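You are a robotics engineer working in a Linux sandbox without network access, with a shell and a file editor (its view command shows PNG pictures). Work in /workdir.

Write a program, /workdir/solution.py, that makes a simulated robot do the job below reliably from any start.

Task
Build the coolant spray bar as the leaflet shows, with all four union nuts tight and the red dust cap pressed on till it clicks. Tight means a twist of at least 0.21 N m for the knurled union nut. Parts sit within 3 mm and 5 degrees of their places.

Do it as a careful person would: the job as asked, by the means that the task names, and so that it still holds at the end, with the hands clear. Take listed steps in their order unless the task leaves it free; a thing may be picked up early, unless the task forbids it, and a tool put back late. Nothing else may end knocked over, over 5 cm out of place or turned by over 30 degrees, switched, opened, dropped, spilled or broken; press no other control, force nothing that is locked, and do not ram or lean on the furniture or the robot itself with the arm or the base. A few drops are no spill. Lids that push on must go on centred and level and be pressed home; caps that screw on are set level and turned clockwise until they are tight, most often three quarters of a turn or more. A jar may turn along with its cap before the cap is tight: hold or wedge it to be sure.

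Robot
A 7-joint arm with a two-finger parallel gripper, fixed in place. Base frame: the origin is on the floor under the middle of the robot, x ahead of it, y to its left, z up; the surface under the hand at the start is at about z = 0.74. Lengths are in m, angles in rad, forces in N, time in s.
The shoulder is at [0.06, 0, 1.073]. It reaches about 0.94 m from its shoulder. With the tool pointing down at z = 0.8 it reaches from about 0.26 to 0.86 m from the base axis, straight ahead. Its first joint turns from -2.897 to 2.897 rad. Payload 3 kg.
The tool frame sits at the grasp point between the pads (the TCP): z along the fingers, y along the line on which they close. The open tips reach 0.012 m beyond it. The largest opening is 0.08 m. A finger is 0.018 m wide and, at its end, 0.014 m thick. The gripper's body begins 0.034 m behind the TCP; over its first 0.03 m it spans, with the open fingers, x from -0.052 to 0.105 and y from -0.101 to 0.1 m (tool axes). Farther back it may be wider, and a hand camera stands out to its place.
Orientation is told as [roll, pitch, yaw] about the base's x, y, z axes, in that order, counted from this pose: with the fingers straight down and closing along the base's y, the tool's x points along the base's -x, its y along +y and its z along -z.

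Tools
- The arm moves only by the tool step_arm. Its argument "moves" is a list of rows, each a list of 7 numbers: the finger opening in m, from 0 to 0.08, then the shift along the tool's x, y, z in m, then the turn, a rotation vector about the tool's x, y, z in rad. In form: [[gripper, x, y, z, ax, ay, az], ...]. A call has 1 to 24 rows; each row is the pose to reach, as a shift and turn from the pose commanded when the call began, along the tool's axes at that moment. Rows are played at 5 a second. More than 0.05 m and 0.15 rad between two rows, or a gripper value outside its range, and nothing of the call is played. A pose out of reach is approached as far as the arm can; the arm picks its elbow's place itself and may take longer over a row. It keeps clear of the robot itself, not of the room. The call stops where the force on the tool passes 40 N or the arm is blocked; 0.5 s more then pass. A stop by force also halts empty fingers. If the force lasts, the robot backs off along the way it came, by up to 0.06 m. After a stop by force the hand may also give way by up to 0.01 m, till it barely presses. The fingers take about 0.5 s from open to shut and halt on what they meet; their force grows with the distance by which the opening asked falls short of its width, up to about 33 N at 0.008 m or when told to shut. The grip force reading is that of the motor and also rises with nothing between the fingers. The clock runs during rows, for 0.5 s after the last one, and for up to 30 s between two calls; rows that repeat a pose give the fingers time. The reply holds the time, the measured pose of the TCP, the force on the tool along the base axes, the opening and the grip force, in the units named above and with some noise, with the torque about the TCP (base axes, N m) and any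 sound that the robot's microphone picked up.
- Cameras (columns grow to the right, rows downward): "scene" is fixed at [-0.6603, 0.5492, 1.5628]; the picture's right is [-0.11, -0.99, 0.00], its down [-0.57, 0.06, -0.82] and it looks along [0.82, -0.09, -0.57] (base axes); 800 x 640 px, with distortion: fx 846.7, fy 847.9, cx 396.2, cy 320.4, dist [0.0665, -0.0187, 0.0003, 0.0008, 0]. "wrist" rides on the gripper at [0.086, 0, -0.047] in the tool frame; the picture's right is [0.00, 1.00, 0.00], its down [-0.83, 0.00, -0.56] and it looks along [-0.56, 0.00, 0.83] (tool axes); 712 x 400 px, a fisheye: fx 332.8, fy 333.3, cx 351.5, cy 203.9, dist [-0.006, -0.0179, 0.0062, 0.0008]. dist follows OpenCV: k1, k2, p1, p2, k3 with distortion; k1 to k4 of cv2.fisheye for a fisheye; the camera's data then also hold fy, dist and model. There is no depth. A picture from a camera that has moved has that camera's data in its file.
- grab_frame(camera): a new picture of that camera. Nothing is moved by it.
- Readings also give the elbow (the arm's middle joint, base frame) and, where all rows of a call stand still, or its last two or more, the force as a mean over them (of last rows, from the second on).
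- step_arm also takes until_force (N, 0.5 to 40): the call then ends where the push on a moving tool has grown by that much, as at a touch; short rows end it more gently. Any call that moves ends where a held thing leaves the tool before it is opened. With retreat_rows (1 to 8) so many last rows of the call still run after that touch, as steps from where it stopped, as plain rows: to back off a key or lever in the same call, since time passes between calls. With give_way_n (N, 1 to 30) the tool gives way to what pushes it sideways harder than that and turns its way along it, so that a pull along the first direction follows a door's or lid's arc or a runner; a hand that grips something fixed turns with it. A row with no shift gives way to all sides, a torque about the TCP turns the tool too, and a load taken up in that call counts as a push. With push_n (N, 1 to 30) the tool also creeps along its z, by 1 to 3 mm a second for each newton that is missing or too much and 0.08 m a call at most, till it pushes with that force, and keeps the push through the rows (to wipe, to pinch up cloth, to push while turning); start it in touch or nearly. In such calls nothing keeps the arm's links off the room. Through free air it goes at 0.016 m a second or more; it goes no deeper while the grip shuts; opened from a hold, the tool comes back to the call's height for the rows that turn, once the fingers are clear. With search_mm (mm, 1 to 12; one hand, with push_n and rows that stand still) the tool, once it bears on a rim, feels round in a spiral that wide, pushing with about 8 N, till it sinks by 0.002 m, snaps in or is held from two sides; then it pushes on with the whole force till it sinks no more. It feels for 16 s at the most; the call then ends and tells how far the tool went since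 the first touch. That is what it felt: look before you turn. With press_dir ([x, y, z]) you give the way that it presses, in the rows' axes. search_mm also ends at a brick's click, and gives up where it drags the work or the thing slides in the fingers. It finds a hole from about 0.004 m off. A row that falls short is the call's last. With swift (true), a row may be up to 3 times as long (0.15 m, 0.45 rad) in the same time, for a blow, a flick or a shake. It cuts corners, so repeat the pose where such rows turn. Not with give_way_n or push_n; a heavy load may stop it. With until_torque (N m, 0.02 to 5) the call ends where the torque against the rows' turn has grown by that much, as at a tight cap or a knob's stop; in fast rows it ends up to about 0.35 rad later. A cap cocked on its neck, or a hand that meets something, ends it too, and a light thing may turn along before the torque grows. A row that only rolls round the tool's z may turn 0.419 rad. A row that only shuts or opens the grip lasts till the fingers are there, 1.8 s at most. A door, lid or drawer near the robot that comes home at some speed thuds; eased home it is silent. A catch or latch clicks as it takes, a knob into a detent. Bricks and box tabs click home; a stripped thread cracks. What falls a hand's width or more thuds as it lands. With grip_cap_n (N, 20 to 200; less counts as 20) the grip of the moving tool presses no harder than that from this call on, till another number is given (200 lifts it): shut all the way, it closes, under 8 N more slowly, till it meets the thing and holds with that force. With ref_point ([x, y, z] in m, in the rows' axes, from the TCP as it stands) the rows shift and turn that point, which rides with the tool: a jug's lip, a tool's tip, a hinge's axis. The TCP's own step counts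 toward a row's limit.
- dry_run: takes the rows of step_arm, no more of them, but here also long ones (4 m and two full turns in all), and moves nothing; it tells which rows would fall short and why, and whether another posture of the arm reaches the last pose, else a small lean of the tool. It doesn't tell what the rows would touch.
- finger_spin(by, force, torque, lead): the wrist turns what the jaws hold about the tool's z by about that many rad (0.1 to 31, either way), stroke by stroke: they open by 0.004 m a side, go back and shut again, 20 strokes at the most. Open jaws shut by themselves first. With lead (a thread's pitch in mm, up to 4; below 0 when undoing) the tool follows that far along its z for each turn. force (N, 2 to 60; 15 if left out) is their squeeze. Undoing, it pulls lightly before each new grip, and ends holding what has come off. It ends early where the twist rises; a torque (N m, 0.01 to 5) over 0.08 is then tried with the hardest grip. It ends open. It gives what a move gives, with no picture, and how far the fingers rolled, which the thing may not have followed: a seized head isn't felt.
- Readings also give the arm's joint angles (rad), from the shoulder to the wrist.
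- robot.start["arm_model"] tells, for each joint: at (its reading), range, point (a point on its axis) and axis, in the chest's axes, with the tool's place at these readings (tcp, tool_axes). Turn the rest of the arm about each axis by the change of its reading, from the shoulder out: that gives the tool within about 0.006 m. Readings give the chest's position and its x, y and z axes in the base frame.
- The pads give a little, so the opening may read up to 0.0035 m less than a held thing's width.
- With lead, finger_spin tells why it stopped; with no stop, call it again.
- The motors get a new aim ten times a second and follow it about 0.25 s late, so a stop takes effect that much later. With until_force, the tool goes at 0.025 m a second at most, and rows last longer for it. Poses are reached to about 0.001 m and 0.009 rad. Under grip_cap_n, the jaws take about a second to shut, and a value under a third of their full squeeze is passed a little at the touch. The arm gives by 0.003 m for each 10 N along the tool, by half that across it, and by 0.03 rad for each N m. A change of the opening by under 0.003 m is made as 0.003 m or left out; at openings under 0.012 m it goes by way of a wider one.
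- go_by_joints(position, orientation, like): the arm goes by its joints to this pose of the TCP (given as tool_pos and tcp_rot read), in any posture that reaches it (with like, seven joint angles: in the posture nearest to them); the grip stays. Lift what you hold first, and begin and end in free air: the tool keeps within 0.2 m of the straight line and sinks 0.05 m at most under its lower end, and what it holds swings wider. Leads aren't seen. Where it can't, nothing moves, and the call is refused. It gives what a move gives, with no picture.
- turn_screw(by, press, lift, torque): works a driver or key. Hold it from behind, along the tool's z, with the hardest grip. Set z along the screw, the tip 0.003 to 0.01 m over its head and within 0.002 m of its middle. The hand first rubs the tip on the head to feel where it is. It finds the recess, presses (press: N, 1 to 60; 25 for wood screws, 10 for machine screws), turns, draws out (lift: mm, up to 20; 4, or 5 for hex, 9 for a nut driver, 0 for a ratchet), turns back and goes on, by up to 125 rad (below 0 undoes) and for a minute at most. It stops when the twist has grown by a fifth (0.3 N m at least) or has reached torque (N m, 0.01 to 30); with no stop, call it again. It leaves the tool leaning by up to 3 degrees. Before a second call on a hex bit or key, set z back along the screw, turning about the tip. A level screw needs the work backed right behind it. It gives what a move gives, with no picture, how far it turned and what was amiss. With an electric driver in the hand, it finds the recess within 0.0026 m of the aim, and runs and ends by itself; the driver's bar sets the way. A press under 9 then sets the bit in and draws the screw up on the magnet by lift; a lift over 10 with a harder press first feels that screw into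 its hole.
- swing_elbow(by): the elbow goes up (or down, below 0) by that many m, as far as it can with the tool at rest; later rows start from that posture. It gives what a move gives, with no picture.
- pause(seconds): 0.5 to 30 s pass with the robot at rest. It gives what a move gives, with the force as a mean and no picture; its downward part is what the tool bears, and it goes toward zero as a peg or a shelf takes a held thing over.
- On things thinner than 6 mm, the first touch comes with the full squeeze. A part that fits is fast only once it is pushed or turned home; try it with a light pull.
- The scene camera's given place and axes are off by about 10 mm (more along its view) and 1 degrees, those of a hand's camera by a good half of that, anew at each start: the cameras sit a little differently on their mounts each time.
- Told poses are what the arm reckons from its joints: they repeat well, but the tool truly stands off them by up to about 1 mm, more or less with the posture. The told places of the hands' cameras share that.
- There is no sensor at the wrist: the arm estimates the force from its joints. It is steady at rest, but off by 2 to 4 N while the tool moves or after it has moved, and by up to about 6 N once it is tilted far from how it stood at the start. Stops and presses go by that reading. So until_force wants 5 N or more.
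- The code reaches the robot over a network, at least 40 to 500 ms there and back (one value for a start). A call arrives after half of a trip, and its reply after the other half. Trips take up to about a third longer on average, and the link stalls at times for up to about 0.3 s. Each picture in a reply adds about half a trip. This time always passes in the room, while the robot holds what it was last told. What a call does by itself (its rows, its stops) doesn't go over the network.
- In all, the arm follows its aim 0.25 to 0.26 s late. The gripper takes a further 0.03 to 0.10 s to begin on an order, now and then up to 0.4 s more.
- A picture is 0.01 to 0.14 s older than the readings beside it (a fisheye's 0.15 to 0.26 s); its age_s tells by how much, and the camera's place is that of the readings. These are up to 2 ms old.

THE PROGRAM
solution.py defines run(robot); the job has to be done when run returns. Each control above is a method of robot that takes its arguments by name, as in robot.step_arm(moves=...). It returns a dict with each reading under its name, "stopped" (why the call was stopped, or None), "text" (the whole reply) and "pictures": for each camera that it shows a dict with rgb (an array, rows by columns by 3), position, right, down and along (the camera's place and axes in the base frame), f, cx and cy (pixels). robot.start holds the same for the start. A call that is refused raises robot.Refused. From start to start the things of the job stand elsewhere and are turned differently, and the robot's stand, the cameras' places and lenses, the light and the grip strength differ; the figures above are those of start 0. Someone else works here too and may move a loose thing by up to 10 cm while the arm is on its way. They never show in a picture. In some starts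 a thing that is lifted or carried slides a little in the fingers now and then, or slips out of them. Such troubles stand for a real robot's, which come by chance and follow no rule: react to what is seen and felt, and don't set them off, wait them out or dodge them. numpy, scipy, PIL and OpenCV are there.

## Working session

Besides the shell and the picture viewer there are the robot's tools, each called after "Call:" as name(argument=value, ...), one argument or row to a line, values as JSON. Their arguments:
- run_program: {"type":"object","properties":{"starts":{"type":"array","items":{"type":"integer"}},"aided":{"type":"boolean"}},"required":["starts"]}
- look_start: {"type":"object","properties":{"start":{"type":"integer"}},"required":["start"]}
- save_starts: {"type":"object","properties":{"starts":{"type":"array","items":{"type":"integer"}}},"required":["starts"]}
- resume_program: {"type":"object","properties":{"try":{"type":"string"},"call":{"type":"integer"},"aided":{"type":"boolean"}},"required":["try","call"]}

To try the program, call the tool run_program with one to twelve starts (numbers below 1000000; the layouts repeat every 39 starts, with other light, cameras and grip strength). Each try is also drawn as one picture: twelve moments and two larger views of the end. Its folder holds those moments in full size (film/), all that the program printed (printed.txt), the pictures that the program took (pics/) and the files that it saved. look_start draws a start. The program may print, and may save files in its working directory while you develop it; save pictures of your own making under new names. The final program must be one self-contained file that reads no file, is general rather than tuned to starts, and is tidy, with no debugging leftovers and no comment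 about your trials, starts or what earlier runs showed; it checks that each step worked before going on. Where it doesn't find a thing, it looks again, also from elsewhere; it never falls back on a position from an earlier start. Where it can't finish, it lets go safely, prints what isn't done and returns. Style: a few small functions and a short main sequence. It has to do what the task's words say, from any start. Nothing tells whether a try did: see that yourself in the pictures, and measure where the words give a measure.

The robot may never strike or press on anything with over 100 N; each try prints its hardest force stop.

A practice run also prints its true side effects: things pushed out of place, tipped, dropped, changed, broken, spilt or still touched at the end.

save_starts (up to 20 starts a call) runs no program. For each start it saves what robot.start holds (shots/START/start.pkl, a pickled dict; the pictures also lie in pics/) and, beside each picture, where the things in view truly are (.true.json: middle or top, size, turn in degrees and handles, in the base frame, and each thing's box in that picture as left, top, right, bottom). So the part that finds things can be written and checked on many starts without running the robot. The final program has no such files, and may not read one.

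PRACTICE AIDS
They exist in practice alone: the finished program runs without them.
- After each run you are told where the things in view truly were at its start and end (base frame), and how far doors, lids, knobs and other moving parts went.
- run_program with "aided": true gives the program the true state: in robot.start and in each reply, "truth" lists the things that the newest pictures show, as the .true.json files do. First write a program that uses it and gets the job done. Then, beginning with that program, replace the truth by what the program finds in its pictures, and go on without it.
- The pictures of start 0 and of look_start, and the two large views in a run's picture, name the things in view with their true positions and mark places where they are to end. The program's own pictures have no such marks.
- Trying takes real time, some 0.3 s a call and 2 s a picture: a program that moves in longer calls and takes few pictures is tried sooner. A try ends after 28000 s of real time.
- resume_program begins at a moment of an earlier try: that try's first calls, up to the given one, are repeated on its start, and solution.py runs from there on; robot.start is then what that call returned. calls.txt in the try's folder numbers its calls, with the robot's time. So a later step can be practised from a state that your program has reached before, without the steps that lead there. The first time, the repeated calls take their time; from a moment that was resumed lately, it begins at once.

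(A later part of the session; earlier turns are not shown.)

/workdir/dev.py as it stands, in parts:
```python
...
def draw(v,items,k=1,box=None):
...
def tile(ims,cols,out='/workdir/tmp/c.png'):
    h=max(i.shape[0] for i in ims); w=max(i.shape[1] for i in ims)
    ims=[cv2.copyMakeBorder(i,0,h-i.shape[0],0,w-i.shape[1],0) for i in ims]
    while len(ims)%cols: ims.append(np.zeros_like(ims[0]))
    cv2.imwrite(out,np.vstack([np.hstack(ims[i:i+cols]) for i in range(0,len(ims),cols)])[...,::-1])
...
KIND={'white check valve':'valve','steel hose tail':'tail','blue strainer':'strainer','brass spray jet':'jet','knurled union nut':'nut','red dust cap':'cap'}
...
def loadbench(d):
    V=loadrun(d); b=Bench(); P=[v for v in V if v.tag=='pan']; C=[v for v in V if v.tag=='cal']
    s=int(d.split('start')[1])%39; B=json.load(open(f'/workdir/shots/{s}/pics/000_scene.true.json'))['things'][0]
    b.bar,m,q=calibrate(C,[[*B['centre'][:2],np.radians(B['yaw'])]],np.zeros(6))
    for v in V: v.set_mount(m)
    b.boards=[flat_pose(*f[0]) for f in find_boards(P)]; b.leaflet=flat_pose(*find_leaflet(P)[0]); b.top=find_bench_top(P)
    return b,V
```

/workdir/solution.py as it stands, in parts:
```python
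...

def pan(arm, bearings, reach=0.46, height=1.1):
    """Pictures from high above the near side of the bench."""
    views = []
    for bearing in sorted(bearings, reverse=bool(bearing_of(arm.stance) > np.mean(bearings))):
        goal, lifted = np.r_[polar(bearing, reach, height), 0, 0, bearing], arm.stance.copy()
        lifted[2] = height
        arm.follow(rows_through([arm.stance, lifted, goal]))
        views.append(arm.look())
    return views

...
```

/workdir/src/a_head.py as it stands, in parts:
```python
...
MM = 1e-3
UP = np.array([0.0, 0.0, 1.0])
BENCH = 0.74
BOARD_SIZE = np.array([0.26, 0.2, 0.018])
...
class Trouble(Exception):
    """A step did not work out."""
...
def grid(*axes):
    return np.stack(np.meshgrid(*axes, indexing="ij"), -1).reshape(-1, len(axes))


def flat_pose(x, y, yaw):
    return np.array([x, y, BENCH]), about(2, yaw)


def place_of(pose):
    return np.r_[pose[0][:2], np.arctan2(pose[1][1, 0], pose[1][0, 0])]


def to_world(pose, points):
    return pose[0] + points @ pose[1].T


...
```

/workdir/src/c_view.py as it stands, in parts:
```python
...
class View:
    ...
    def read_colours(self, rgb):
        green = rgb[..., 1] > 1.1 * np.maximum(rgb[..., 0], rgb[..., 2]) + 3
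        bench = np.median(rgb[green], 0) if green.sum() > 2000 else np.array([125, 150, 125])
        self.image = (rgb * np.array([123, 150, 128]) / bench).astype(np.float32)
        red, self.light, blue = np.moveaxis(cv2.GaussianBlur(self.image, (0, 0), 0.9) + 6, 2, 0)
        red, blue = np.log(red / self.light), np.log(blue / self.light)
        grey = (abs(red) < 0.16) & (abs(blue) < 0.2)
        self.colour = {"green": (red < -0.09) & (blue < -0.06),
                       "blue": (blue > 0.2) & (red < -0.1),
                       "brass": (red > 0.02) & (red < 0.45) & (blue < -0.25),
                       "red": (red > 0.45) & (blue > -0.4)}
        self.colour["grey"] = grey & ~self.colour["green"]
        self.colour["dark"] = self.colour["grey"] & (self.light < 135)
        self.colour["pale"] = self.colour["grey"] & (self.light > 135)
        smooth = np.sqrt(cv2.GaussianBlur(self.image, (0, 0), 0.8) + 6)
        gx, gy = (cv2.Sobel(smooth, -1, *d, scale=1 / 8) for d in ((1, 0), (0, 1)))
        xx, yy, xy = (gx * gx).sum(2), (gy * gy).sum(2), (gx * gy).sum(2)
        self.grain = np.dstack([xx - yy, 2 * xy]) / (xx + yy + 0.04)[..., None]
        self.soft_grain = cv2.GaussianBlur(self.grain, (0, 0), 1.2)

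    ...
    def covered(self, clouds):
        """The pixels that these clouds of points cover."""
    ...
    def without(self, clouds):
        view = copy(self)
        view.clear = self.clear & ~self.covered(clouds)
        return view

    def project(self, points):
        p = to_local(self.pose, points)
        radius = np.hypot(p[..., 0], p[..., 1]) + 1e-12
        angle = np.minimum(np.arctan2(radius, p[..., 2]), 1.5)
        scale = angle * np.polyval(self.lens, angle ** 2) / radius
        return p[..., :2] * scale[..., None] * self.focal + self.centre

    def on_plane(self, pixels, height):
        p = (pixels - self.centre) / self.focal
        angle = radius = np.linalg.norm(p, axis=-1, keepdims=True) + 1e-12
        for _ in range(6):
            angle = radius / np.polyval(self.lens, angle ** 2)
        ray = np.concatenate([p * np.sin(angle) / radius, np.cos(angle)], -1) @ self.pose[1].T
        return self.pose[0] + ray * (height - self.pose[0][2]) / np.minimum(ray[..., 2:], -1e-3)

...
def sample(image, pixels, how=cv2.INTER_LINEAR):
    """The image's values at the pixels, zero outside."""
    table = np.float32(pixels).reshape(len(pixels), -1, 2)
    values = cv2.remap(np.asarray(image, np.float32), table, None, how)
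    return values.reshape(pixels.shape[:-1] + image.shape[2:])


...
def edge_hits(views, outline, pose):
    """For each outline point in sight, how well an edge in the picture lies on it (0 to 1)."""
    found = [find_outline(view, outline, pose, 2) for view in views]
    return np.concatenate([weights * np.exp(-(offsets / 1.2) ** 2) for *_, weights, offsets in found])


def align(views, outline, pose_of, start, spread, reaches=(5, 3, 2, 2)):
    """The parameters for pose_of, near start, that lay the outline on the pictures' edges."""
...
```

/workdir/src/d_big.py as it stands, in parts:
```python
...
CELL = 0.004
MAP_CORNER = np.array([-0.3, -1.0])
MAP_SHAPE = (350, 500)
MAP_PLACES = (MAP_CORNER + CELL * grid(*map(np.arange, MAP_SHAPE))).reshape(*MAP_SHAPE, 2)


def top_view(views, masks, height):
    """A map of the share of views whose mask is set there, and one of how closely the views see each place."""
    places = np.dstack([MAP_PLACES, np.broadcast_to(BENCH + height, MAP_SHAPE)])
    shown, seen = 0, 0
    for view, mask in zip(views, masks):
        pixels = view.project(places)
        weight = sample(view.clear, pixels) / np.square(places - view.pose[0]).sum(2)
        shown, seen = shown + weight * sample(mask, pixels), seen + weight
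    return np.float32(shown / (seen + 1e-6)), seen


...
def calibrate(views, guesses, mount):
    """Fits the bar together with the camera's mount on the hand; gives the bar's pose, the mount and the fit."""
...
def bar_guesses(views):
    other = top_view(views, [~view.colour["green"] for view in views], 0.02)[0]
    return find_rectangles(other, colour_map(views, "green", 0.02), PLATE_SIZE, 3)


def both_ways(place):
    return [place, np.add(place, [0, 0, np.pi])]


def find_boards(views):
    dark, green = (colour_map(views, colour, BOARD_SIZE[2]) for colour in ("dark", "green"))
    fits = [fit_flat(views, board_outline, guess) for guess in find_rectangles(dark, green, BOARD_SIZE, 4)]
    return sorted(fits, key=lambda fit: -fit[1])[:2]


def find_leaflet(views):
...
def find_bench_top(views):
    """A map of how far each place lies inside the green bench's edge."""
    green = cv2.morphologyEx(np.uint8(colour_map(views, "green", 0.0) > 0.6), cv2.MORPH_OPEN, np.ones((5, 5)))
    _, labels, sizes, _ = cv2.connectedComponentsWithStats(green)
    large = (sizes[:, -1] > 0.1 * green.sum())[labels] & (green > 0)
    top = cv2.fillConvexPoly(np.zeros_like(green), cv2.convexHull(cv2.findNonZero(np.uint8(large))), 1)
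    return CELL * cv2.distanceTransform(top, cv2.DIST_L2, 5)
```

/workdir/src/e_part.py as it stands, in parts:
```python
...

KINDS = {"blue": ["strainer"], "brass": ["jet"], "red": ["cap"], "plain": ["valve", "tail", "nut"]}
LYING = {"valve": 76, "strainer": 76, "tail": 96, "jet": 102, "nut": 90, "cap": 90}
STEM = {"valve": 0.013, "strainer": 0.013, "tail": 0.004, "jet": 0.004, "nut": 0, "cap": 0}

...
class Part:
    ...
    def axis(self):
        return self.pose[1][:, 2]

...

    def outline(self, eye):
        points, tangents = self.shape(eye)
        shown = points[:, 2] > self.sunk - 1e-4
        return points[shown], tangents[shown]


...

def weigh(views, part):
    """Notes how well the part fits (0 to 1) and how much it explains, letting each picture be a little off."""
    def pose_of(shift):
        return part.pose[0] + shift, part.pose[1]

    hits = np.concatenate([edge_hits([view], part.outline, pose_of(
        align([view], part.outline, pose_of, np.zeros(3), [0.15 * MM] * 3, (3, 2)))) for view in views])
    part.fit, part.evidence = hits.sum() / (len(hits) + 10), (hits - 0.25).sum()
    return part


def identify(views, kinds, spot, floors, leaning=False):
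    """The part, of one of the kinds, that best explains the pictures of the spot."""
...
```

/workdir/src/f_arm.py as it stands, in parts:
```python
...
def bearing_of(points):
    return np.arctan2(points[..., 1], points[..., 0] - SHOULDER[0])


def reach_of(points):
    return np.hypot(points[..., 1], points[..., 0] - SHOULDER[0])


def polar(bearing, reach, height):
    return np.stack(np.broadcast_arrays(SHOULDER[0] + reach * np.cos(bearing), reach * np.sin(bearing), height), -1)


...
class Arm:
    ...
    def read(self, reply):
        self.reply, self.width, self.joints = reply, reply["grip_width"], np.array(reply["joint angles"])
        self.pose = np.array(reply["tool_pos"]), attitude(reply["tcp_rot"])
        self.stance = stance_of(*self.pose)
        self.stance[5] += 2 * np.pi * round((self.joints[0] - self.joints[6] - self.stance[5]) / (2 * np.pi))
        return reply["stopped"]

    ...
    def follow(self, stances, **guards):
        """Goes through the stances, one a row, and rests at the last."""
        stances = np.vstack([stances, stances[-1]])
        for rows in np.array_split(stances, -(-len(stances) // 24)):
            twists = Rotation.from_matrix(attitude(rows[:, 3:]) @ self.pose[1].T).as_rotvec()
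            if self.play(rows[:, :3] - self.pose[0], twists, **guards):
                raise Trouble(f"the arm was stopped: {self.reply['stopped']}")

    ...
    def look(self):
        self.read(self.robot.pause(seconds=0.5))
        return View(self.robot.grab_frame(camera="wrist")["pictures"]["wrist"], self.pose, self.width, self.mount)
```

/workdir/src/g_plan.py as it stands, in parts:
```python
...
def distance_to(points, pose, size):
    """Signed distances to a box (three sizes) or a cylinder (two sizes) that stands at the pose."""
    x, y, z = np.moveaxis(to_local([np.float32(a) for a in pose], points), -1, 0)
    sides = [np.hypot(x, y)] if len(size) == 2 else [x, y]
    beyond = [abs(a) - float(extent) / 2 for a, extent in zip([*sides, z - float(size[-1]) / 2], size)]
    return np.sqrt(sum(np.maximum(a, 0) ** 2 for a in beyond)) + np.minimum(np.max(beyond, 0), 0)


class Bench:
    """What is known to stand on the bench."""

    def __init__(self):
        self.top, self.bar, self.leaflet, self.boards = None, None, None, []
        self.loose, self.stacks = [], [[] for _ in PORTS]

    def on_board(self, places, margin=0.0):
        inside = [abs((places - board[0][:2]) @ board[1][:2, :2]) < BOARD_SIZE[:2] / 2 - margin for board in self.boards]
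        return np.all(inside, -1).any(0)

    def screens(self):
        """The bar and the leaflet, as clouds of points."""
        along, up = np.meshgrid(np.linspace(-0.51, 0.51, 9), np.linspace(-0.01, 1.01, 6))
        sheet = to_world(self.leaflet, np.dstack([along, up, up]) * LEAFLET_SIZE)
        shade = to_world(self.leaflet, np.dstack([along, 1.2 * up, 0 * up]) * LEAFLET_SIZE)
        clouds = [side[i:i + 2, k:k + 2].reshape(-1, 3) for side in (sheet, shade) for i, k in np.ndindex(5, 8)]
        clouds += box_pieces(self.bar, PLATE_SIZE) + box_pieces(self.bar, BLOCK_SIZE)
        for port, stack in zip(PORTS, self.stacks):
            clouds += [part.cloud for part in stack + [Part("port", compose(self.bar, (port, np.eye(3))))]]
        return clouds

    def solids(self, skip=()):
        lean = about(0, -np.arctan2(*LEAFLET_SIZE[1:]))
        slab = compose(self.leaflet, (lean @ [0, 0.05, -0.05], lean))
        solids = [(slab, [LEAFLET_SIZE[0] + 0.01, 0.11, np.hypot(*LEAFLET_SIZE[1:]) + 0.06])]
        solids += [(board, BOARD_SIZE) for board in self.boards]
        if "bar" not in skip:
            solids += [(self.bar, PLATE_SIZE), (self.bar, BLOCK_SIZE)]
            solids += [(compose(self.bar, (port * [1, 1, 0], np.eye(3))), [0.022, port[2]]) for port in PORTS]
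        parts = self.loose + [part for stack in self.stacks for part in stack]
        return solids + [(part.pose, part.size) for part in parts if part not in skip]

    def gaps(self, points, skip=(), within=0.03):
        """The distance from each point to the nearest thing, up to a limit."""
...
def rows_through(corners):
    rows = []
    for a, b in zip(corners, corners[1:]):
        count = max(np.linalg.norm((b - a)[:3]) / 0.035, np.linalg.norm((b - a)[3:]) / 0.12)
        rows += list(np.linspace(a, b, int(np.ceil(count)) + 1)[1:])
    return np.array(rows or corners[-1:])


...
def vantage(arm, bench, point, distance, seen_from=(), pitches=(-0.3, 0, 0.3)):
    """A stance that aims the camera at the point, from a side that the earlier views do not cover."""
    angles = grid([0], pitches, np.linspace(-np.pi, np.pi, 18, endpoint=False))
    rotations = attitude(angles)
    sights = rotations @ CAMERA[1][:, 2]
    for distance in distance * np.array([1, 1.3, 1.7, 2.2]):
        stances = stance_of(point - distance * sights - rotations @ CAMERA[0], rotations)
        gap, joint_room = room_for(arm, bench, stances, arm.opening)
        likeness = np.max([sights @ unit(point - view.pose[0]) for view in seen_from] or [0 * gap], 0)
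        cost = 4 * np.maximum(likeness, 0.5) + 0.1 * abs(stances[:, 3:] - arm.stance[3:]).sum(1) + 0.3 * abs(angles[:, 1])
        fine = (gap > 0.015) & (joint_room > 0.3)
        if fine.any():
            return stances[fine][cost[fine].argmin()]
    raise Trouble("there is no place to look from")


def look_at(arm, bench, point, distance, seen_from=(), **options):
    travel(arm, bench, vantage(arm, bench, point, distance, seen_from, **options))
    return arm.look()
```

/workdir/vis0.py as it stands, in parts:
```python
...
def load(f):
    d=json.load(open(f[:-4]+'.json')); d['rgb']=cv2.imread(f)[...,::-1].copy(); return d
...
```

View /workdir/tmp/c.png

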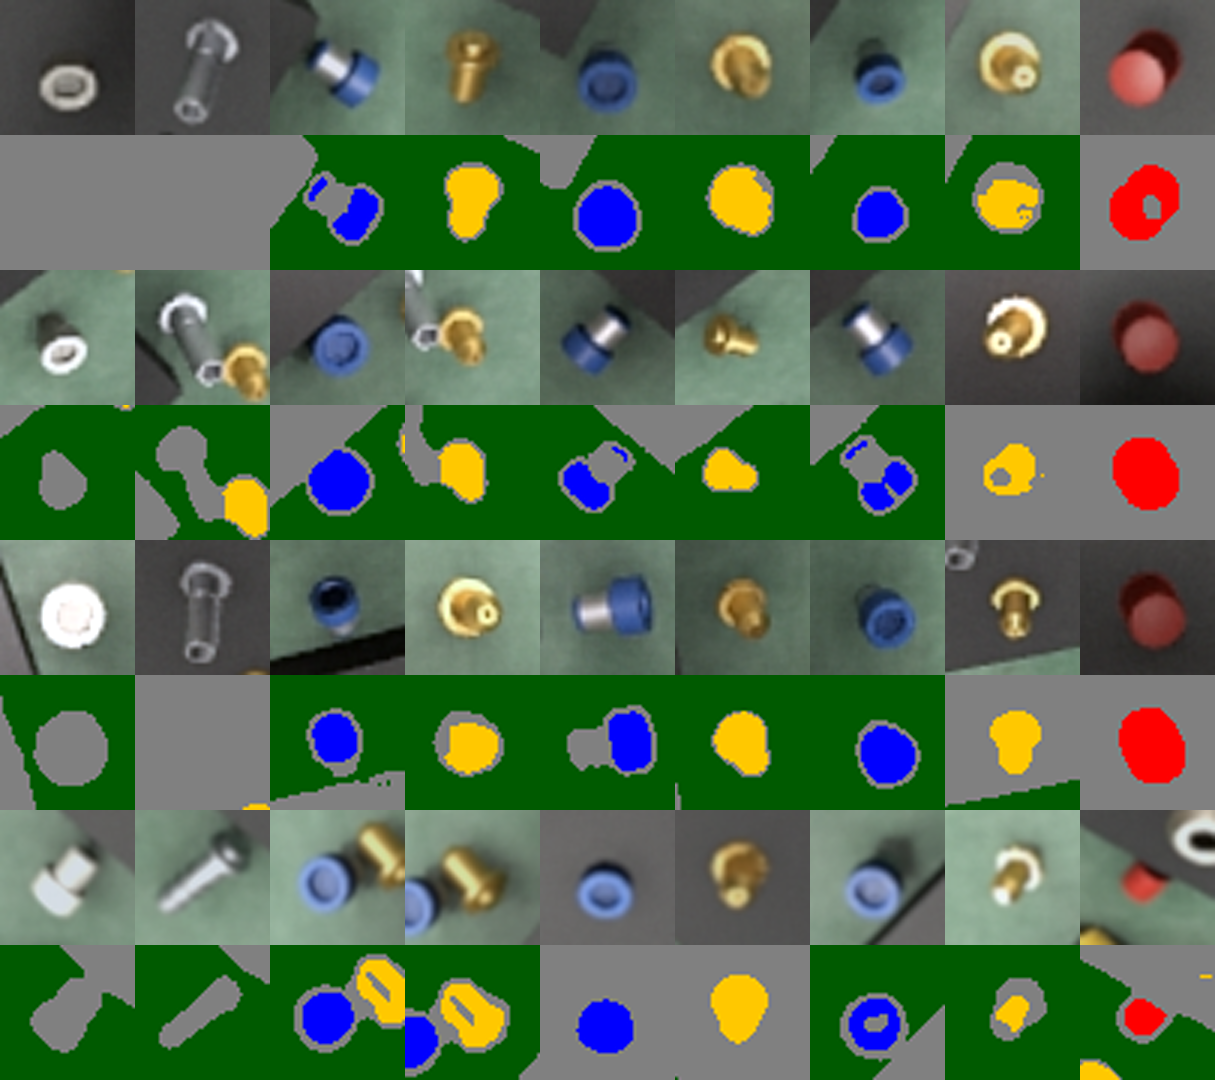

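```bash
cd /workdir && cat > src/h_survey.py <<'E'

# ---------------------------------------------------------------- looking round

def pan(arm, bearings, reach=0.46, height=1.1):
    """Pictures from high above the near side of the bench."""
    views = []
    for bearing in sorted(bearings, reverse=bool(bearing_of(arm.stance) > np.mean(bearings))):
        goal, lifted = np.r_[polar(bearing, reach, height), 0, 0, bearing], arm.stance.copy()
        lifted[2] = height
        arm.follow(rows_through([arm.stance, lifted, goal]))
        views.append(arm.look())
    return views


def find_bar(arm, bench):
    """Pans wider and wider till the bar is in sight."""
    views, ahead = [], bearing_of(arm.stance)
    for sweep in ([-25, 0, 25], [-50, 50], [-75, 75]):
        views += pan(arm, ahead + np.radians(sweep))
        bench.bar, mount, fit = calibrate(views, sum(map(both_ways, bar_guesses(views)), []), arm.mount)
        if fit > 0.33:
            arm.mount = mount
            return
    raise Trouble("the bar is not in sight")


def study_bar(arm, bench, far_views):
    """Looks at the bar from all sides, which also tells how the camera sits on the hand."""
    views = []
    for pitch in (0, -0.45, 0, 0.45, -0.45, 0.45):
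        views.append(look_at(arm, bench, bench.bar[0] + UP * 0.04, 0.16, views, [pitch]))
    for _ in range(2):
        bench.bar, arm.mount, fit = calibrate(views + far_views, both_ways(place_of(bench.bar)), arm.mount)
    if fit < 0.4:
        raise Trouble("the bar is not where it seemed to be")


def find_furniture(bench, views):
    (leaflet, leaflet_fit), boards = find_leaflet(views), find_boards(views)
    if min(leaflet_fit, boards[-1][1]) < 0.3:
        raise Trouble("the leaflet or a board is not in sight")
    bench.leaflet, bench.boards = flat_pose(*leaflet), [flat_pose(*place) for place, _ in boards]
    bench.top = find_bench_top(views)


def standing_out(view, bench):
    """The view narrowed to the free bench top, and its pixels that show neither bench nor board."""
    ground = view.on_plane(np.dstack(np.indices(view.light.shape)[::-1]), BENCH)[..., :2]
    view = view.without(bench.screens())
    view.clear &= map_at(bench.top, ground) > 0.006
    boards = view.covered([piece for board in bench.boards for piece in box_pieces(board, BOARD_SIZE)])
    usual = np.where(boards, view.light, np.median(view.light[boards]) if boards.any() else 0)
    bright = view.light > 1.2 * cv2.medianBlur(np.uint8(np.clip(usual, 20, 255)), 91) + 6
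    coloured = view.colour["blue"] | view.colour["brass"] | view.colour["red"]
    return view, coloured | ~view.colour["green"] & (~boards | bright)


def find_blobs(views, masks, bench):
    """The rims, in cells of the map, of what stands out a little above the bench and the boards."""
    share = top_view(views, masks, bench.on_board(MAP_PLACES) * BOARD_SIZE[2] + 0.008)[0]
    return cv2.findContours(np.uint8((share > 0.55) & (bench.top > 0)), cv2.RETR_EXTERNAL, cv2.CHAIN_APPROX_NONE)[0]


def find_spots(views, masks, bench):
    """Places within reach where something small seems to lie, the plainest first."""
    small = [rim for rim in find_blobs(views, masks, bench) if cv2.contourArea(rim) * CELL ** 2 < CLUTTER_AREA]
    bulk = cv2.GaussianBlur(cv2.drawContours(np.zeros(MAP_SHAPE, np.float32), small, -1, 1, -1), (0, 0), 1.3)
    peaks = (bulk > 0.25) & (bulk == cv2.dilate(bulk, np.ones((5, 5)))) & (reach_of(MAP_PLACES) < 0.95)
    return list(MAP_PLACES[peaks][np.argsort(-bulk[peaks])])


def find_clutter(views, masks, bench):
    """Boxes round the larger things that have no part in the job."""
    boxes = [cv2.minAreaRect(rim[..., ::-1].copy()) for rim in find_blobs(views, masks, bench)
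             if cv2.contourArea(rim) * CELL ** 2 >= CLUTTER_AREA]
    return [(flat_pose(*(MAP_CORNER + CELL * np.array(middle)), np.radians(angle)), [*(CELL * np.array(sides)), 0.05])
            for middle, sides, angle in boxes]


def name_spot(views, bench, spot):
    """The part that lies at the spot, if there is one."""
    floors = bench.floors(spot)
    patch = [np.r_[spot, 0] + grid([-0.012, 0.012], [-0.012, 0.012], [min(floors), max(floors) + 0.015])]
    shares = colour_shares(views, patch).max(0)
    groups = [KINDS[colour] for colour, share in zip(KINDS, shares) if share > 0.03]
    for leaning in (False, True):
        best = max((identify(views, kinds, spot, floors, leaning) for kinds in groups), key=lambda part: part.evidence)
        if best.fit > GOOD_FIT:
            return best


def recognise(views, bench, centre):
    """The parts that close views show round the centre."""
    views, masks = zip(*(standing_out(view, bench) for view in views))
    found, tried = [], []
    while len(tried) < 12:
        rest = [view.without([part.cloud for part in found]) for view in views]
        spots = [spot for spot in find_spots(rest, masks, bench) + [centre]
                 if np.linalg.norm(spot - centre) < PATCH + 0.015 and not near_any(spot, tried, 0.007)]
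        if not spots:
            break
        tried.append(spots[0])
        if not any(part.holds(spots[0]) for part in found):
            part = name_spot(rest, bench, spots[0])
            found += [part] if part and not any(other.holds(part.middle[:2]) for other in found) else []
    return found


def near_any(spot, others, distance):
    return any(np.linalg.norm(spot - other) < distance for other in others)


def inspect(arm, bench, centre):
    """Looks closely at a patch of the bench from two sides and notes the parts in it anew."""
    views = []
    for _ in range(2):
        views.append(look_at(arm, bench, np.r_[centre, max(bench.floors(centre)) + 0.01], 0.15, views))
    found = [part for part in recognise(views, bench, centre) if np.linalg.norm(part.middle[:2] - centre) < PATCH + 0.01]
    bench.loose = found + [part for part in bench.loose if np.linalg.norm(part.middle[:2] - centre) > PATCH
                           and not any(other.holds(part.middle[:2]) for other in found)]


def search_bench(arm, bench, shift=0.0):
    """Looks over the whole bench and then closely at all that is not accounted for."""
    middle, reach = bearing_of(bench.bar[0]), np.clip(reach_of(bench.bar[0]) + 0.03, 0.55, 0.75) + shift
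    bearings = sorted(middle + np.radians([-36, -18, 0, 18, 36]), reverse=bool(bearing_of(arm.stance) > middle))
    views = [look_at(arm, bench, polar(bearing, reach, BENCH), 0.33, pitches=[0.15]) for bearing in bearings]
    views, masks = zip(*(standing_out(view, bench) for view in views))
    bench.clutter, spots, seen = find_clutter(views, masks, bench), find_spots(views, masks, bench), []
    bench.loose = [part for part in bench.loose if near_any(part.middle[:2], spots, 0.02)]
    for spot in sorted(spots, key=lambda spot: abs(bearing_of(spot) - bearings[-1])):
        if not near_any(spot, seen, PATCH - 0.01) and not any(part.holds(spot) for part in bench.loose):
            inspect(arm, bench, spot)
            seen.append(spot)


def survey(arm, bench):
    find_bar(arm, bench)
    views = pan(arm, bearing_of(bench.bar[0]) + np.radians([-40, -20, 0, 20, 40]))
    find_furniture(bench, views)
    study_bar(arm, bench, views)
    find_furniture(bench, views)
    search_bench(arm, bench)
E
python3 - <<'E'
import re
def sub(f,a,b,n=1):
    s=open(f).read(); assert a in s,(f,a); open(f,'w').write(s.replace(a,b,n))
sub('src/d_big.py','''def top_view(''','''def map_at(chart, places):
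    return sample(chart, ((places - MAP_CORNER) / CELL)[..., ::-1])


def top_view(''')
sub('src/d_big.py','MAP_SHAPE = (350, 500)\n','MAP_SHAPE = (350, 500)\n')
sub('src/h_survey.py','def pan(','PATCH = 0.045\nCLUTTER_AREA = 0.004\n\n\ndef pan(')
sub('src/e_part.py','STEM = {','GOOD_FIT = 0.35\nSTEM = {')
sub('src/e_part.py','''    def outline(self, eye):''','''    def holds(self, spot):
        """Whether the spot, seen from above, lies on the part."""
        points = np.c_[np.tile(spot, (9, 1)), self.middle[2] + np.linspace(-0.02, 0.02, 9)]
        return distance_to(points, self.pose, self.size).min() < -MM

    def outline(self, eye):''')
sub('src/e_part.py','''def weigh(views, part):''','''def colour_shares(views, clouds):
    """For each view, the shares of the parts' colours among the pixels that the clouds cover."""
    shares = []
    for view in views:
        inside = view.covered(clouds) & view.clear
        shares.append([(view.colour[colour] & inside).sum() / (inside.sum() + 1) for colour in KINDS])
    return np.array(shares)


def weigh(views, part):''')
sub('src/e_part.py','''    part.fit, part.evidence = hits''','''    shares = colour_shares(views, [part.cloud]).mean(0)
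    hits *= part.kind in list(KINDS.values())[np.argmax([*shares[:-1], 0.13])]
    part.fit, part.evidence = hits''')
sub('src/c_view.py','''        self.colour["grey"] = grey & ~self.colour["green"]
        self.colour["dark"] = self.colour["grey"] & (self.light < 135)
        self.colour["pale"] = self.colour["grey"] & (self.light > 135)
''','''        self.colour["plain"] = grey & ~self.colour["green"]
        self.colour["dark"] = self.colour["plain"] & (self.light < 135)
        self.colour["pale"] = self.colour["plain"] & (self.light > 135)
''')
sub('src/g_plan.py','''class Bench:''','''def box_pieces(pose, size, count=4):
    """A box as clouds of corner points, cut small because the lens bends long edges."""
    corners = grid([0, 1], [0, 1], [0, count])
    return [to_world(pose, ((corners + cell) / count - [0.5, 0.5, 0]) * size)
            for cell in grid(range(count), range(count), [0])]


class Bench:''')
sub('src/g_plan.py','''        self.top, self.bar, self.leaflet, self.boards = None, None, None, []
''','''        self.top, self.bar, self.leaflet, self.boards, self.clutter = None, None, None, [], []
''')
sub('src/g_plan.py','''    def screens(self):''','''    def floors(self, spot):
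        """The heights on which a part near the spot may rest."""
        return [BENCH] * bool(~self.on_board(spot, 0.005)) + [BENCH + BOARD_SIZE[2]] * bool(self.on_board(spot, -0.005))

    def screens(self):''')
sub('src/g_plan.py','''        solids += [(board, BOARD_SIZE) for board in self.boards]
''','''        solids += [(board, BOARD_SIZE) for board in self.boards] + self.clutter
''')
E
cat > tmp/t9.py <<'E'
import sys; sys.path.insert(0,'/workdir')
from dev import *
import builtins
ims=[]
_ns=name_spot
def name_spot(views,bench,spot):
    p=_ns(views,bench,spot)
    if p is None: print('      none at',spot)
    return p
recognise.__globals__['name_spot']=name_spot
for d in sorted(glob.glob('runs/012_*')):
    b,V=loadbench(d); s=int(d.split('start')[1])%39
    T=[t for t in json.load(open(f'/workdir/shots/{s}/pics/000_scene.true.json'))['things'] if t['size'][0]<.05]
    W,M=zip(*(standing_out(v,b) for v in V if v.tag=='mid'))
    S=find_spots(W,M,b); print(d,len(S),find_clutter(W,M,b))
    for p in S:
        e=[np.linalg.norm(p-t['centre'][:2]) for t in T]
        if min(e)>.012: print('  false',p)
    for t in T:
        if not any(np.linalg.norm(p-t['centre'][:2])<.012 for p in S): print('  MISSED',t['name'],t['centre'],t['tilt'])
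    T.sort(key=lambda t:-bearing_of(np.array(t['centre'])))
    for i,t in enumerate(T):
        W=[v for v in V if v.tag=='p%d'%i]; t0=time.time()
        F=recognise(W,b,np.array(t['centre'][:2])); out=[]
        for p in F:
            u=min([u for u in W[1].truth if u['name'] in KIND],key=lambda u:np.linalg.norm(p.middle-u['centre'])); tilt=np.degrees(np.arccos(p.axis[2])); e=np.linalg.norm(p.middle-u['centre'])*1e3
            out.append('%s %.0f f%.2f e%.1f%s'%(p.kind,tilt,p.fit,e,'' if KIND[u['name']]==p.kind and abs(tilt-u['tilt'])<8 and e<3 else ' <<<'+u['name']+str(u['tilt'])))
        print('  ',KIND[t['name']],'%.1fs'%(time.time()-t0),out)
E
python3 tmp/t9.py
```

```text
runs/012_start11 14 [((array([1.0407, 0.2219, 0.74  ]), array([[ 0.5735, -0.8192,  0.    ],
       [ 0.8192,  0.5735,  0.    ],
       [ 0.    ,  0.    ,  1.    ]])), [np.float64(0.1605694580078125), np.float64(0.08421704101562501), 0.05])]
   strainer 0.8s ['jet 0 f0.56 e0.8', 'strainer 0 f0.63 e1.1']
   jet 1.1s ['jet 0 f0.66 e0.3', 'jet 0 f0.56 e1.1', 'strainer 0 f0.59 e1.4']
   jet 0.4s ['jet 102 f0.48 e1.0']
   jet 0.7s ['jet 0 f0.51 e1.3', 'jet 0 f0.57 e0.6', 'strainer 0 f0.65 e0.7']
   strainer 0.6s ['jet 0 f0.58 e0.8', 'strainer 0 f0.60 e0.8']
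   tail 0.3s ['tail 0 f0.60 e1.5']
   valve 0.3s ['valve 0 f0.67 e0.4']
   strainer 0.4s ['strainer 76 f0.53 e0.7']
   nut 0.5s ['nut 0 f0.67 e1.1']
   nut 0.4s ['nut 90 f0.47 e0.8']
      none at [0.816 0.384]
   cap 2.3s ['cap 0 f0.57 e0.9']
   nut 0.5s ['nut 0 f0.62 e0.7']
      none at [0.76  0.136]
   nut 1.6s []
runs/012_start18 15 []
  false [0.892 0.156]
  false [0.892 0.16 ]
   strainer 0.4s ['strainer 76 f0.47 e0.5']
   strainer 0.7s ['strainer 76 f0.59 e1.3', 'strainer 0 f0.59 e1.4']
   jet 0.4s ['jet 0 f0.69 e1.3']
   strainer 0.6s ['jet 102 f0.55 e1.4', 'strainer 0 f0.59 e1.0']
   jet 0.9s ['jet 102 f0.53 e1.5', 'strainer 0 f0.49 e1.2']
   valve 0.7s ['jet 0 f0.61 e0.9', 'valve 0 f0.66 e0.8']
   jet 0.7s ['valve 0 f0.63 e0.4', 'jet 0 f0.61 e0.9', 'tail 0 f0.63 e0.7']
      none at [0.288 0.508]
   tail 2.3s ['jet 0 f0.62 e1.3', 'tail 0 f0.57 e0.8']
   nut 0.5s ['nut 180 f0.60 e1.2']
   nut 0.5s ['nut 0 f0.67 e1.0']
      none at [0.74  0.304]
      none at [0.748 0.284]
   cap 2.4s ['cap 0 f0.56 e0.8']
   nut 0.5s ['nut 0 f0.68 e0.9']
      none at [0.58  0.104]
   nut 1.5s []
runs/012_start25 14 [((array([1.05 , 0.154, 0.74 ]), array([[ 0., -1.,  0.],
       [ 1.,  0.,  0.],
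       [ 0.,  0.,  1.]])), [np.float64(0.148), np.float64(0.084), 0.05])]
  false [0.44  0.712]
   strainer 0.6s ['valve 0 f0.46 e1.0', 'strainer 76 f0.46 e0.5']
   valve 0.9s ['strainer 76 f0.54 e0.4', 'valve 0 f0.36 e1.9', 'valve 0 f0.37 e50.5 <<<blue strainer76']
   jet 0.4s ['jet 0 f0.48 e1.1']
   jet 0.6s ['jet 0 f0.58 e0.6', 'strainer 0 f0.54 e0.4']
   tail 0.7s ['jet 0 f0.48 e3.0 <<<brass spray jet0', 'tail 0 f0.59 e0.6']
   strainer 0.4s ['jet 0 f0.60 e0.2', 'strainer 0 f0.62 e0.4']
   jet 0.2s ['jet 0 f0.56 e0.5']
      none at [0.472 0.544]
   strainer 1.5s ['strainer 76 f0.50 e0.5']
   nut 0.4s ['nut 0 f0.62 e1.1']
   cap 0.4s ['cap 0 f0.54 e0.2']
   nut 1.5s ['nut 39 f0.65 e0.5']
   nut 0.5s ['nut 0 f0.64 e0.6']
   nut 0.4s ['nut 0 f0.57 e1.0']
runs/012_start5 14 [((array([1.0036, 0.1616, 0.74  ]), array([[ 0.1724, -0.985 ,  0.    ],
       [ 0.985 ,  0.1724,  0.    ],
       [ 0.    ,  0.    ,  1.    ]])), [np.float64(0.17425189208984376), np.float64(0.14194288635253907), 0.05])]
   strainer 0.4s ['strainer 0 f0.55 e0.8']
      none at [0.224 0.656]
   strainer 1.5s ['strainer 0 f0.60 e0.7']
   jet 0.2s ['jet 0 f0.61 e1.1']
   jet 0.9s ['jet 102 f0.38 e1.1', 'strainer 0 f0.60 e0.9']
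   strainer 0.9s ['jet 102 f0.38 e1.1', 'strainer 0 f0.59 e0.9']
   jet 0.4s ['jet 0 f0.65 e1.7']
   valve 0.3s ['valve 76 f0.50 e0.7']
   tail 0.3s ['tail 96 f0.37 e1.3']
   nut 0.5s ['nut 0 f0.57 e1.0']
   nut 0.4s ['nut 0 f0.56 e1.1']
      none at [0.852 0.28 ]
   nut 1.5s ['nut 0 f0.59 e1.0']
   cap 1.7s ['nut 0 f0.51 e0.9', 'cap 56 f0.36 e5.1 <<<red dust cap90']
   nut 0.5s ['nut 0 f0.63 e1.4']
```

```bash
cd /workdir && cat > tmp/t10.py <<'E'
import sys; sys.path.insert(0,'/workdir')
from dev import *
ims=[]
for s,i in [(11,12),(18,12),(25,1),(5,11),(5,7),(5,3)]:
    d='runs/012_start%d'%s; b,V=loadbench(d)
    T=[t for t in json.load(open(f'/workdir/shots/{s}/pics/000_scene.true.json'))['things'] if t['size'][0]<.05]
    T.sort(key=lambda t:-bearing_of(np.array(t['centre']))); t=T[i]; print(t['name'],t['centre'],t['tilt'],map_at(b.top,np.array([t['centre'][:2]])))
    W=[v for v in V if v.tag=='p%d'%i]; F=recognise(W,b,np.array(t['centre'][:2]))
    for v in W:
        v2,m=standing_out(v,b); v2.image=v.image*np.where(v2.clear,1,.5)[...,None]
        ims.append(draw(v2,[(p.outline,p.pose) for p in F],1.5,(*v.project(np.array(t['centre'])),125)))
tile(ims,4)
E
python3 tmp/t10.py
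```

```text
knurled union nut [0.761, 0.132, 0.751] 180 [0.0904]
knurled union nut [0.582, 0.105, 0.751] 180 [0.0443]
white check valve [0.293, 0.621, 0.751] 0 [0.1052]
red dust cap [0.895, 0.195, 0.748] 90 [0.197]
steel hose tail [0.494, 0.547, 0.747] 96 [0.2445]
brass spray jet [0.334, 0.488, 0.747] 102 [0.0912]
```

View /workdir/tmp/c.png

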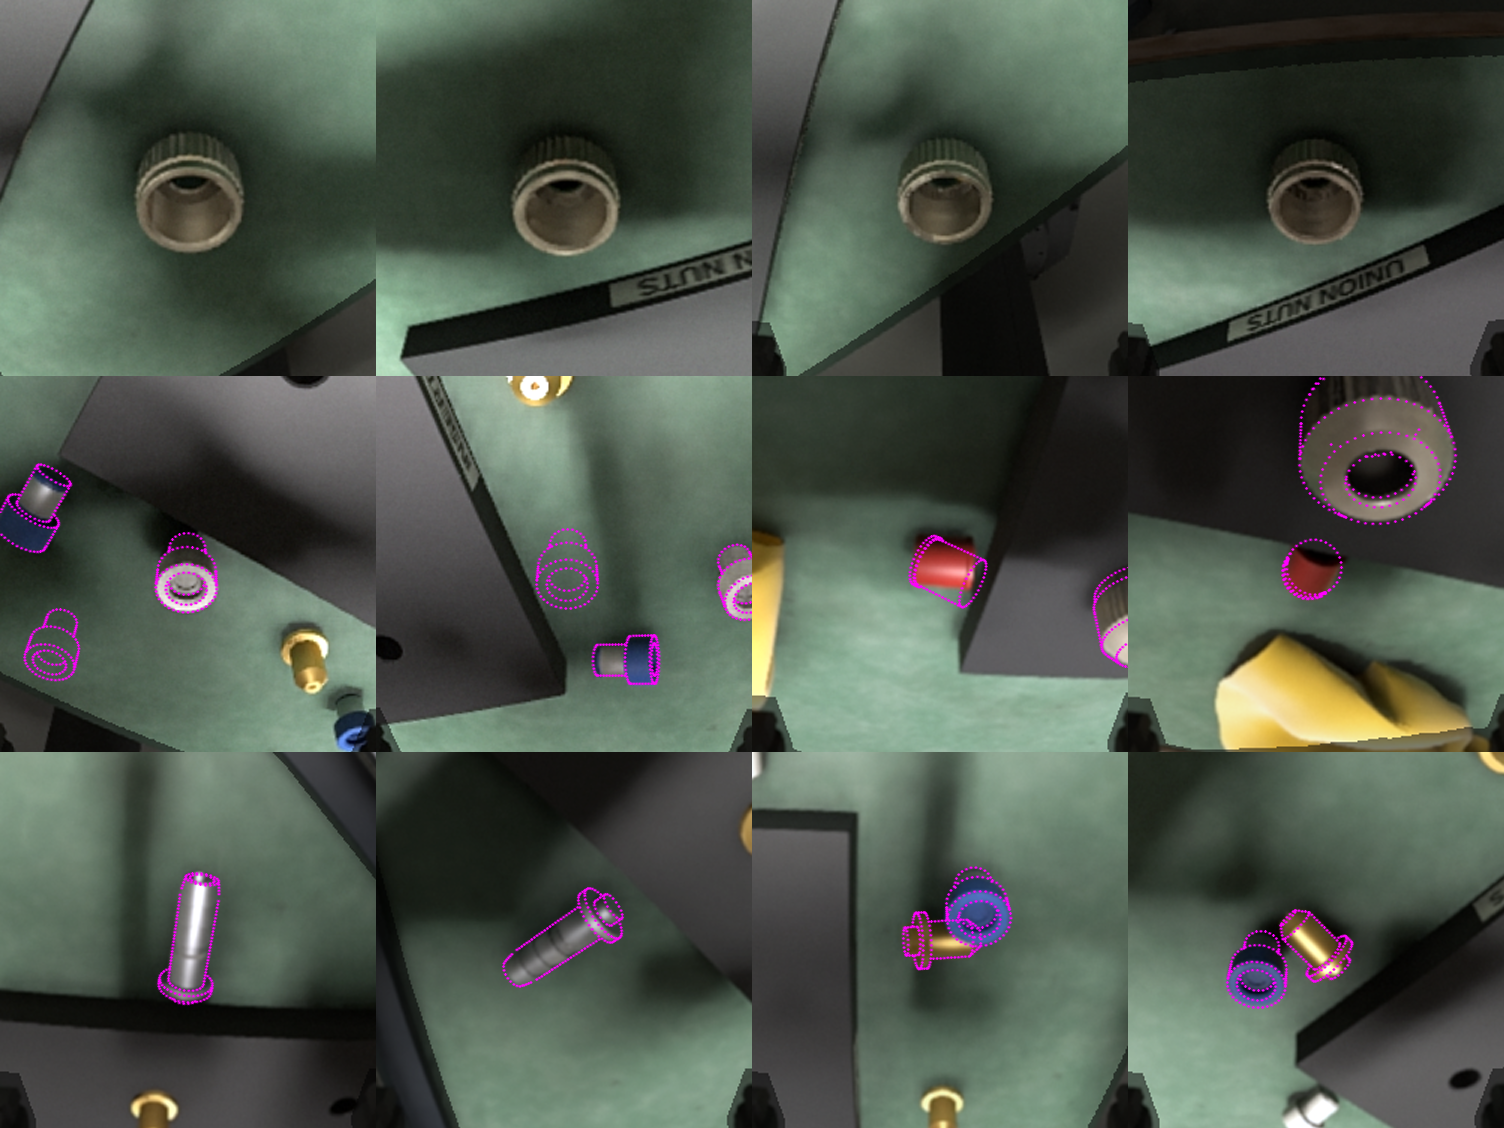

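```bash
cd /workdir && cat > sub.py <<'E'
def sub(f,a,b,n=1):
    f='/workdir/src/'+f if '/' not in f else f
    s=open(f).read(); assert a in s,(f,a); open(f,'w').write(s.replace(a,b,n))
E
python3 - <<'E'
from sub import sub
sub('e_part.py','"brass": ["jet"]','"brass": ["jet", "nut"]')
s=open('src/e_part.py').read(); i=s.index('    hits = np.concatenate([edge_hits([view]'); j=s.index('    return part\n',i)
s=s[:i]+'''    hits = [edge_hits([view], part.outline, pose_of(
        align([view], part.outline, pose_of, np.zeros(3), [0.15 * MM] * 3, (3, 2)))) for view in views]
    shares = colour_shares(views, [part.cloud]).mean(0)
    right_colour = part.kind in list(KINDS.values())[np.argmax([*shares[:-1], 0.13])]
    part.fit = right_colour * min([h.mean() for h in hits if len(h) > 25] or [0])
    part.evidence = right_colour * (np.concatenate(hits) - 0.25).sum()
'''+s[j:]
s=s.replace('GOOD_FIT = 0.35','GOOD_FIT = 0.27')
open('src/e_part.py','w').write(s)
sub('g_plan.py','''        cost = 4 * np.maximum(likeness, 0.5) + 0.1 * abs(stances[:, 3:] - arm.stance[3:]).sum(1) + 0.3 * abs(angles[:, 1])
''','''        effort = abs(stances[:, 3:] - arm.stance[3:]).sum(1) + 3 * abs(angles[:, 1])
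        cost = 4 * np.maximum(likeness, 0.5) + 0.1 * effort - 250 * np.minimum(open_sight, 0.01)
''')
sub('g_plan.py','''    for distance in distance * np.array''','''    near = [part for part in bench.loose if part.holds(point[:2])]
    open_sight = bench.gaps(point - sights[:, None] * np.linspace(0.008, 0.06, 9)[:, None], near).min(1)
    for distance in distance * np.array''')
E
sed -i 's/    if p is None: print.*/    if p is None: print("      none at",spot,max(FITS)); \n    FITS.clear()/; s/^_ns=name_spot/_ns=name_spot; FITS=[]; _id=identify\ndef identify(*a):\n    p=_id(*a); FITS.append(round(p.fit,2)); return p\nrecognise.__globals__["identify"]=identify/' tmp/t9.py; python3 tmp/t9.py | grep -v '^  *\[' | cut -c1-150
```

```text
runs/012_start11 14 [((array([1.0407, 0.2219, 0.74  ]), array([[ 0.5735, -0.8192,  0.    ],
   strainer 0.9s ['jet 0 f0.54 e0.8', 'strainer 0 f0.65 e1.1']
      none at [0.292 0.628] 0.05
   jet 2.2s ['jet 0 f0.58 e0.3', 'jet 0 f0.51 e1.1', 'strainer 0 f0.54 e1.4']
   jet 0.5s ['jet 102 f0.48 e1.0']
   jet 0.9s ['jet 0 f0.53 e1.3', 'jet 0 f0.53 e0.6', 'strainer 0 f0.64 e0.7']
   strainer 0.7s ['jet 0 f0.59 e0.8', 'strainer 0 f0.59 e0.8']
   tail 0.4s ['tail 0 f0.51 e1.5']
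   valve 0.4s ['valve 0 f0.68 e0.4']
   strainer 0.5s ['strainer 76 f0.55 e0.7']
   nut 0.6s ['nut 0 f0.68 e1.1']
   nut 0.4s ['nut 90 f0.46 e0.8']
      none at [0.816 0.384] 0.18
   cap 2.6s ['cap 0 f0.59 e0.9']
   nut 0.7s ['nut 0 f0.59 e0.7']
   nut 0.7s ['nut 180 f0.60 e0.7']
runs/012_start18 15 []
  false [0.892 0.156]
  false [0.892 0.16 ]
   strainer 0.5s ['strainer 76 f0.47 e0.5']
   strainer 0.9s ['strainer 76 f0.61 e1.3', 'strainer 0 f0.58 e1.4']
   jet 0.6s ['jet 0 f0.68 e1.3']
   strainer 0.7s ['jet 102 f0.56 e1.4', 'strainer 0 f0.60 e1.0']
   jet 1.2s ['jet 102 f0.52 e1.5', 'strainer 0 f0.48 e1.2']
   valve 0.8s ['jet 0 f0.55 e0.9', 'valve 0 f0.64 e0.8']
   jet 0.9s ['valve 0 f0.64 e0.4', 'jet 0 f0.61 e0.9', 'tail 0 f0.63 e0.7']
      none at [0.288 0.508] 0.19
   tail 2.8s ['jet 0 f0.60 e1.3', 'tail 0 f0.56 e0.8']
   nut 0.6s ['nut 180 f0.59 e1.2']
   nut 0.6s ['nut 0 f0.68 e1.0']
      none at [0.74  0.304] 0.09
      none at [0.748 0.284] 0.14
   cap 2.8s ['cap 0 f0.54 e0.8']
   nut 0.7s ['nut 0 f0.68 e0.9']
   nut 0.6s ['nut 180 f0.59 e1.0']
runs/012_start25 14 [((array([1.05 , 0.154, 0.74 ]), array([[ 0., -1.,  0.],
  false [0.44  0.712]
   strainer 0.7s ['valve 0 f0.30 e1.0', 'strainer 76 f0.45 e0.5']
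      none at [0.244 0.592] 0.07
      none at [0.293 0.621] 0.09
   valve 2.7s ['strainer 76 f0.51 e0.4']
   jet 0.5s ['jet 0 f0.47 e1.1']
   jet 0.7s ['jet 0 f0.55 e0.6', 'strainer 0 f0.46 e0.4']
   tail 0.8s ['jet 0 f0.41 e3.0 <<<brass spray jet0', 'tail 0 f0.54 e0.6']
   strainer 0.4s ['jet 0 f0.61 e0.2', 'strainer 0 f0.58 e0.4']
   jet 0.3s ['jet 0 f0.57 e0.5']
      none at [0.472 0.544] 0.11
   strainer 1.6s ['strainer 76 f0.50 e0.5']
   nut 0.6s ['nut 0 f0.63 e1.1']
   cap 0.4s ['cap 0 f0.55 e0.2']
   nut 0.6s ['nut 90 f0.27 e3.7 <<<knurled union nut39']
   nut 0.6s ['nut 0 f0.65 e0.6']
   nut 0.5s ['nut 0 f0.49 e1.0']
runs/012_start5 14 [((array([1.0036, 0.1616, 0.74  ]), array([[ 0.1724, -0.985 ,  0.    ],
   strainer 0.5s ['strainer 0 f0.46 e0.8']
      none at [0.224 0.656] 0.12
   strainer 1.5s ['strainer 0 f0.62 e0.7']
   jet 0.3s ['jet 0 f0.63 e1.1']
      none at [0.332 0.484] 0.22
   jet 2.4s []
   strainer 1.0s ['jet 102 f0.30 e1.1', 'strainer 0 f0.58 e0.9']
   jet 0.5s ['jet 0 f0.63 e1.7']
   valve 0.4s ['valve 76 f0.39 e0.7']
   tail 0.4s ['tail 96 f0.35 e1.3']
   nut 0.6s ['nut 0 f0.51 e1.0']
   nut 0.4s ['nut 0 f0.56 e1.1']
      none at [0.852 0.28 ] 0.14
   nut 1.7s ['nut 0 f0.58 e1.0']
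   cap 0.7s ['nut 0 f0.49 e0.9', 'cap 90 f0.32 e1.3']
   nut 0.6s ['nut 0 f0.63 e1.4']
```

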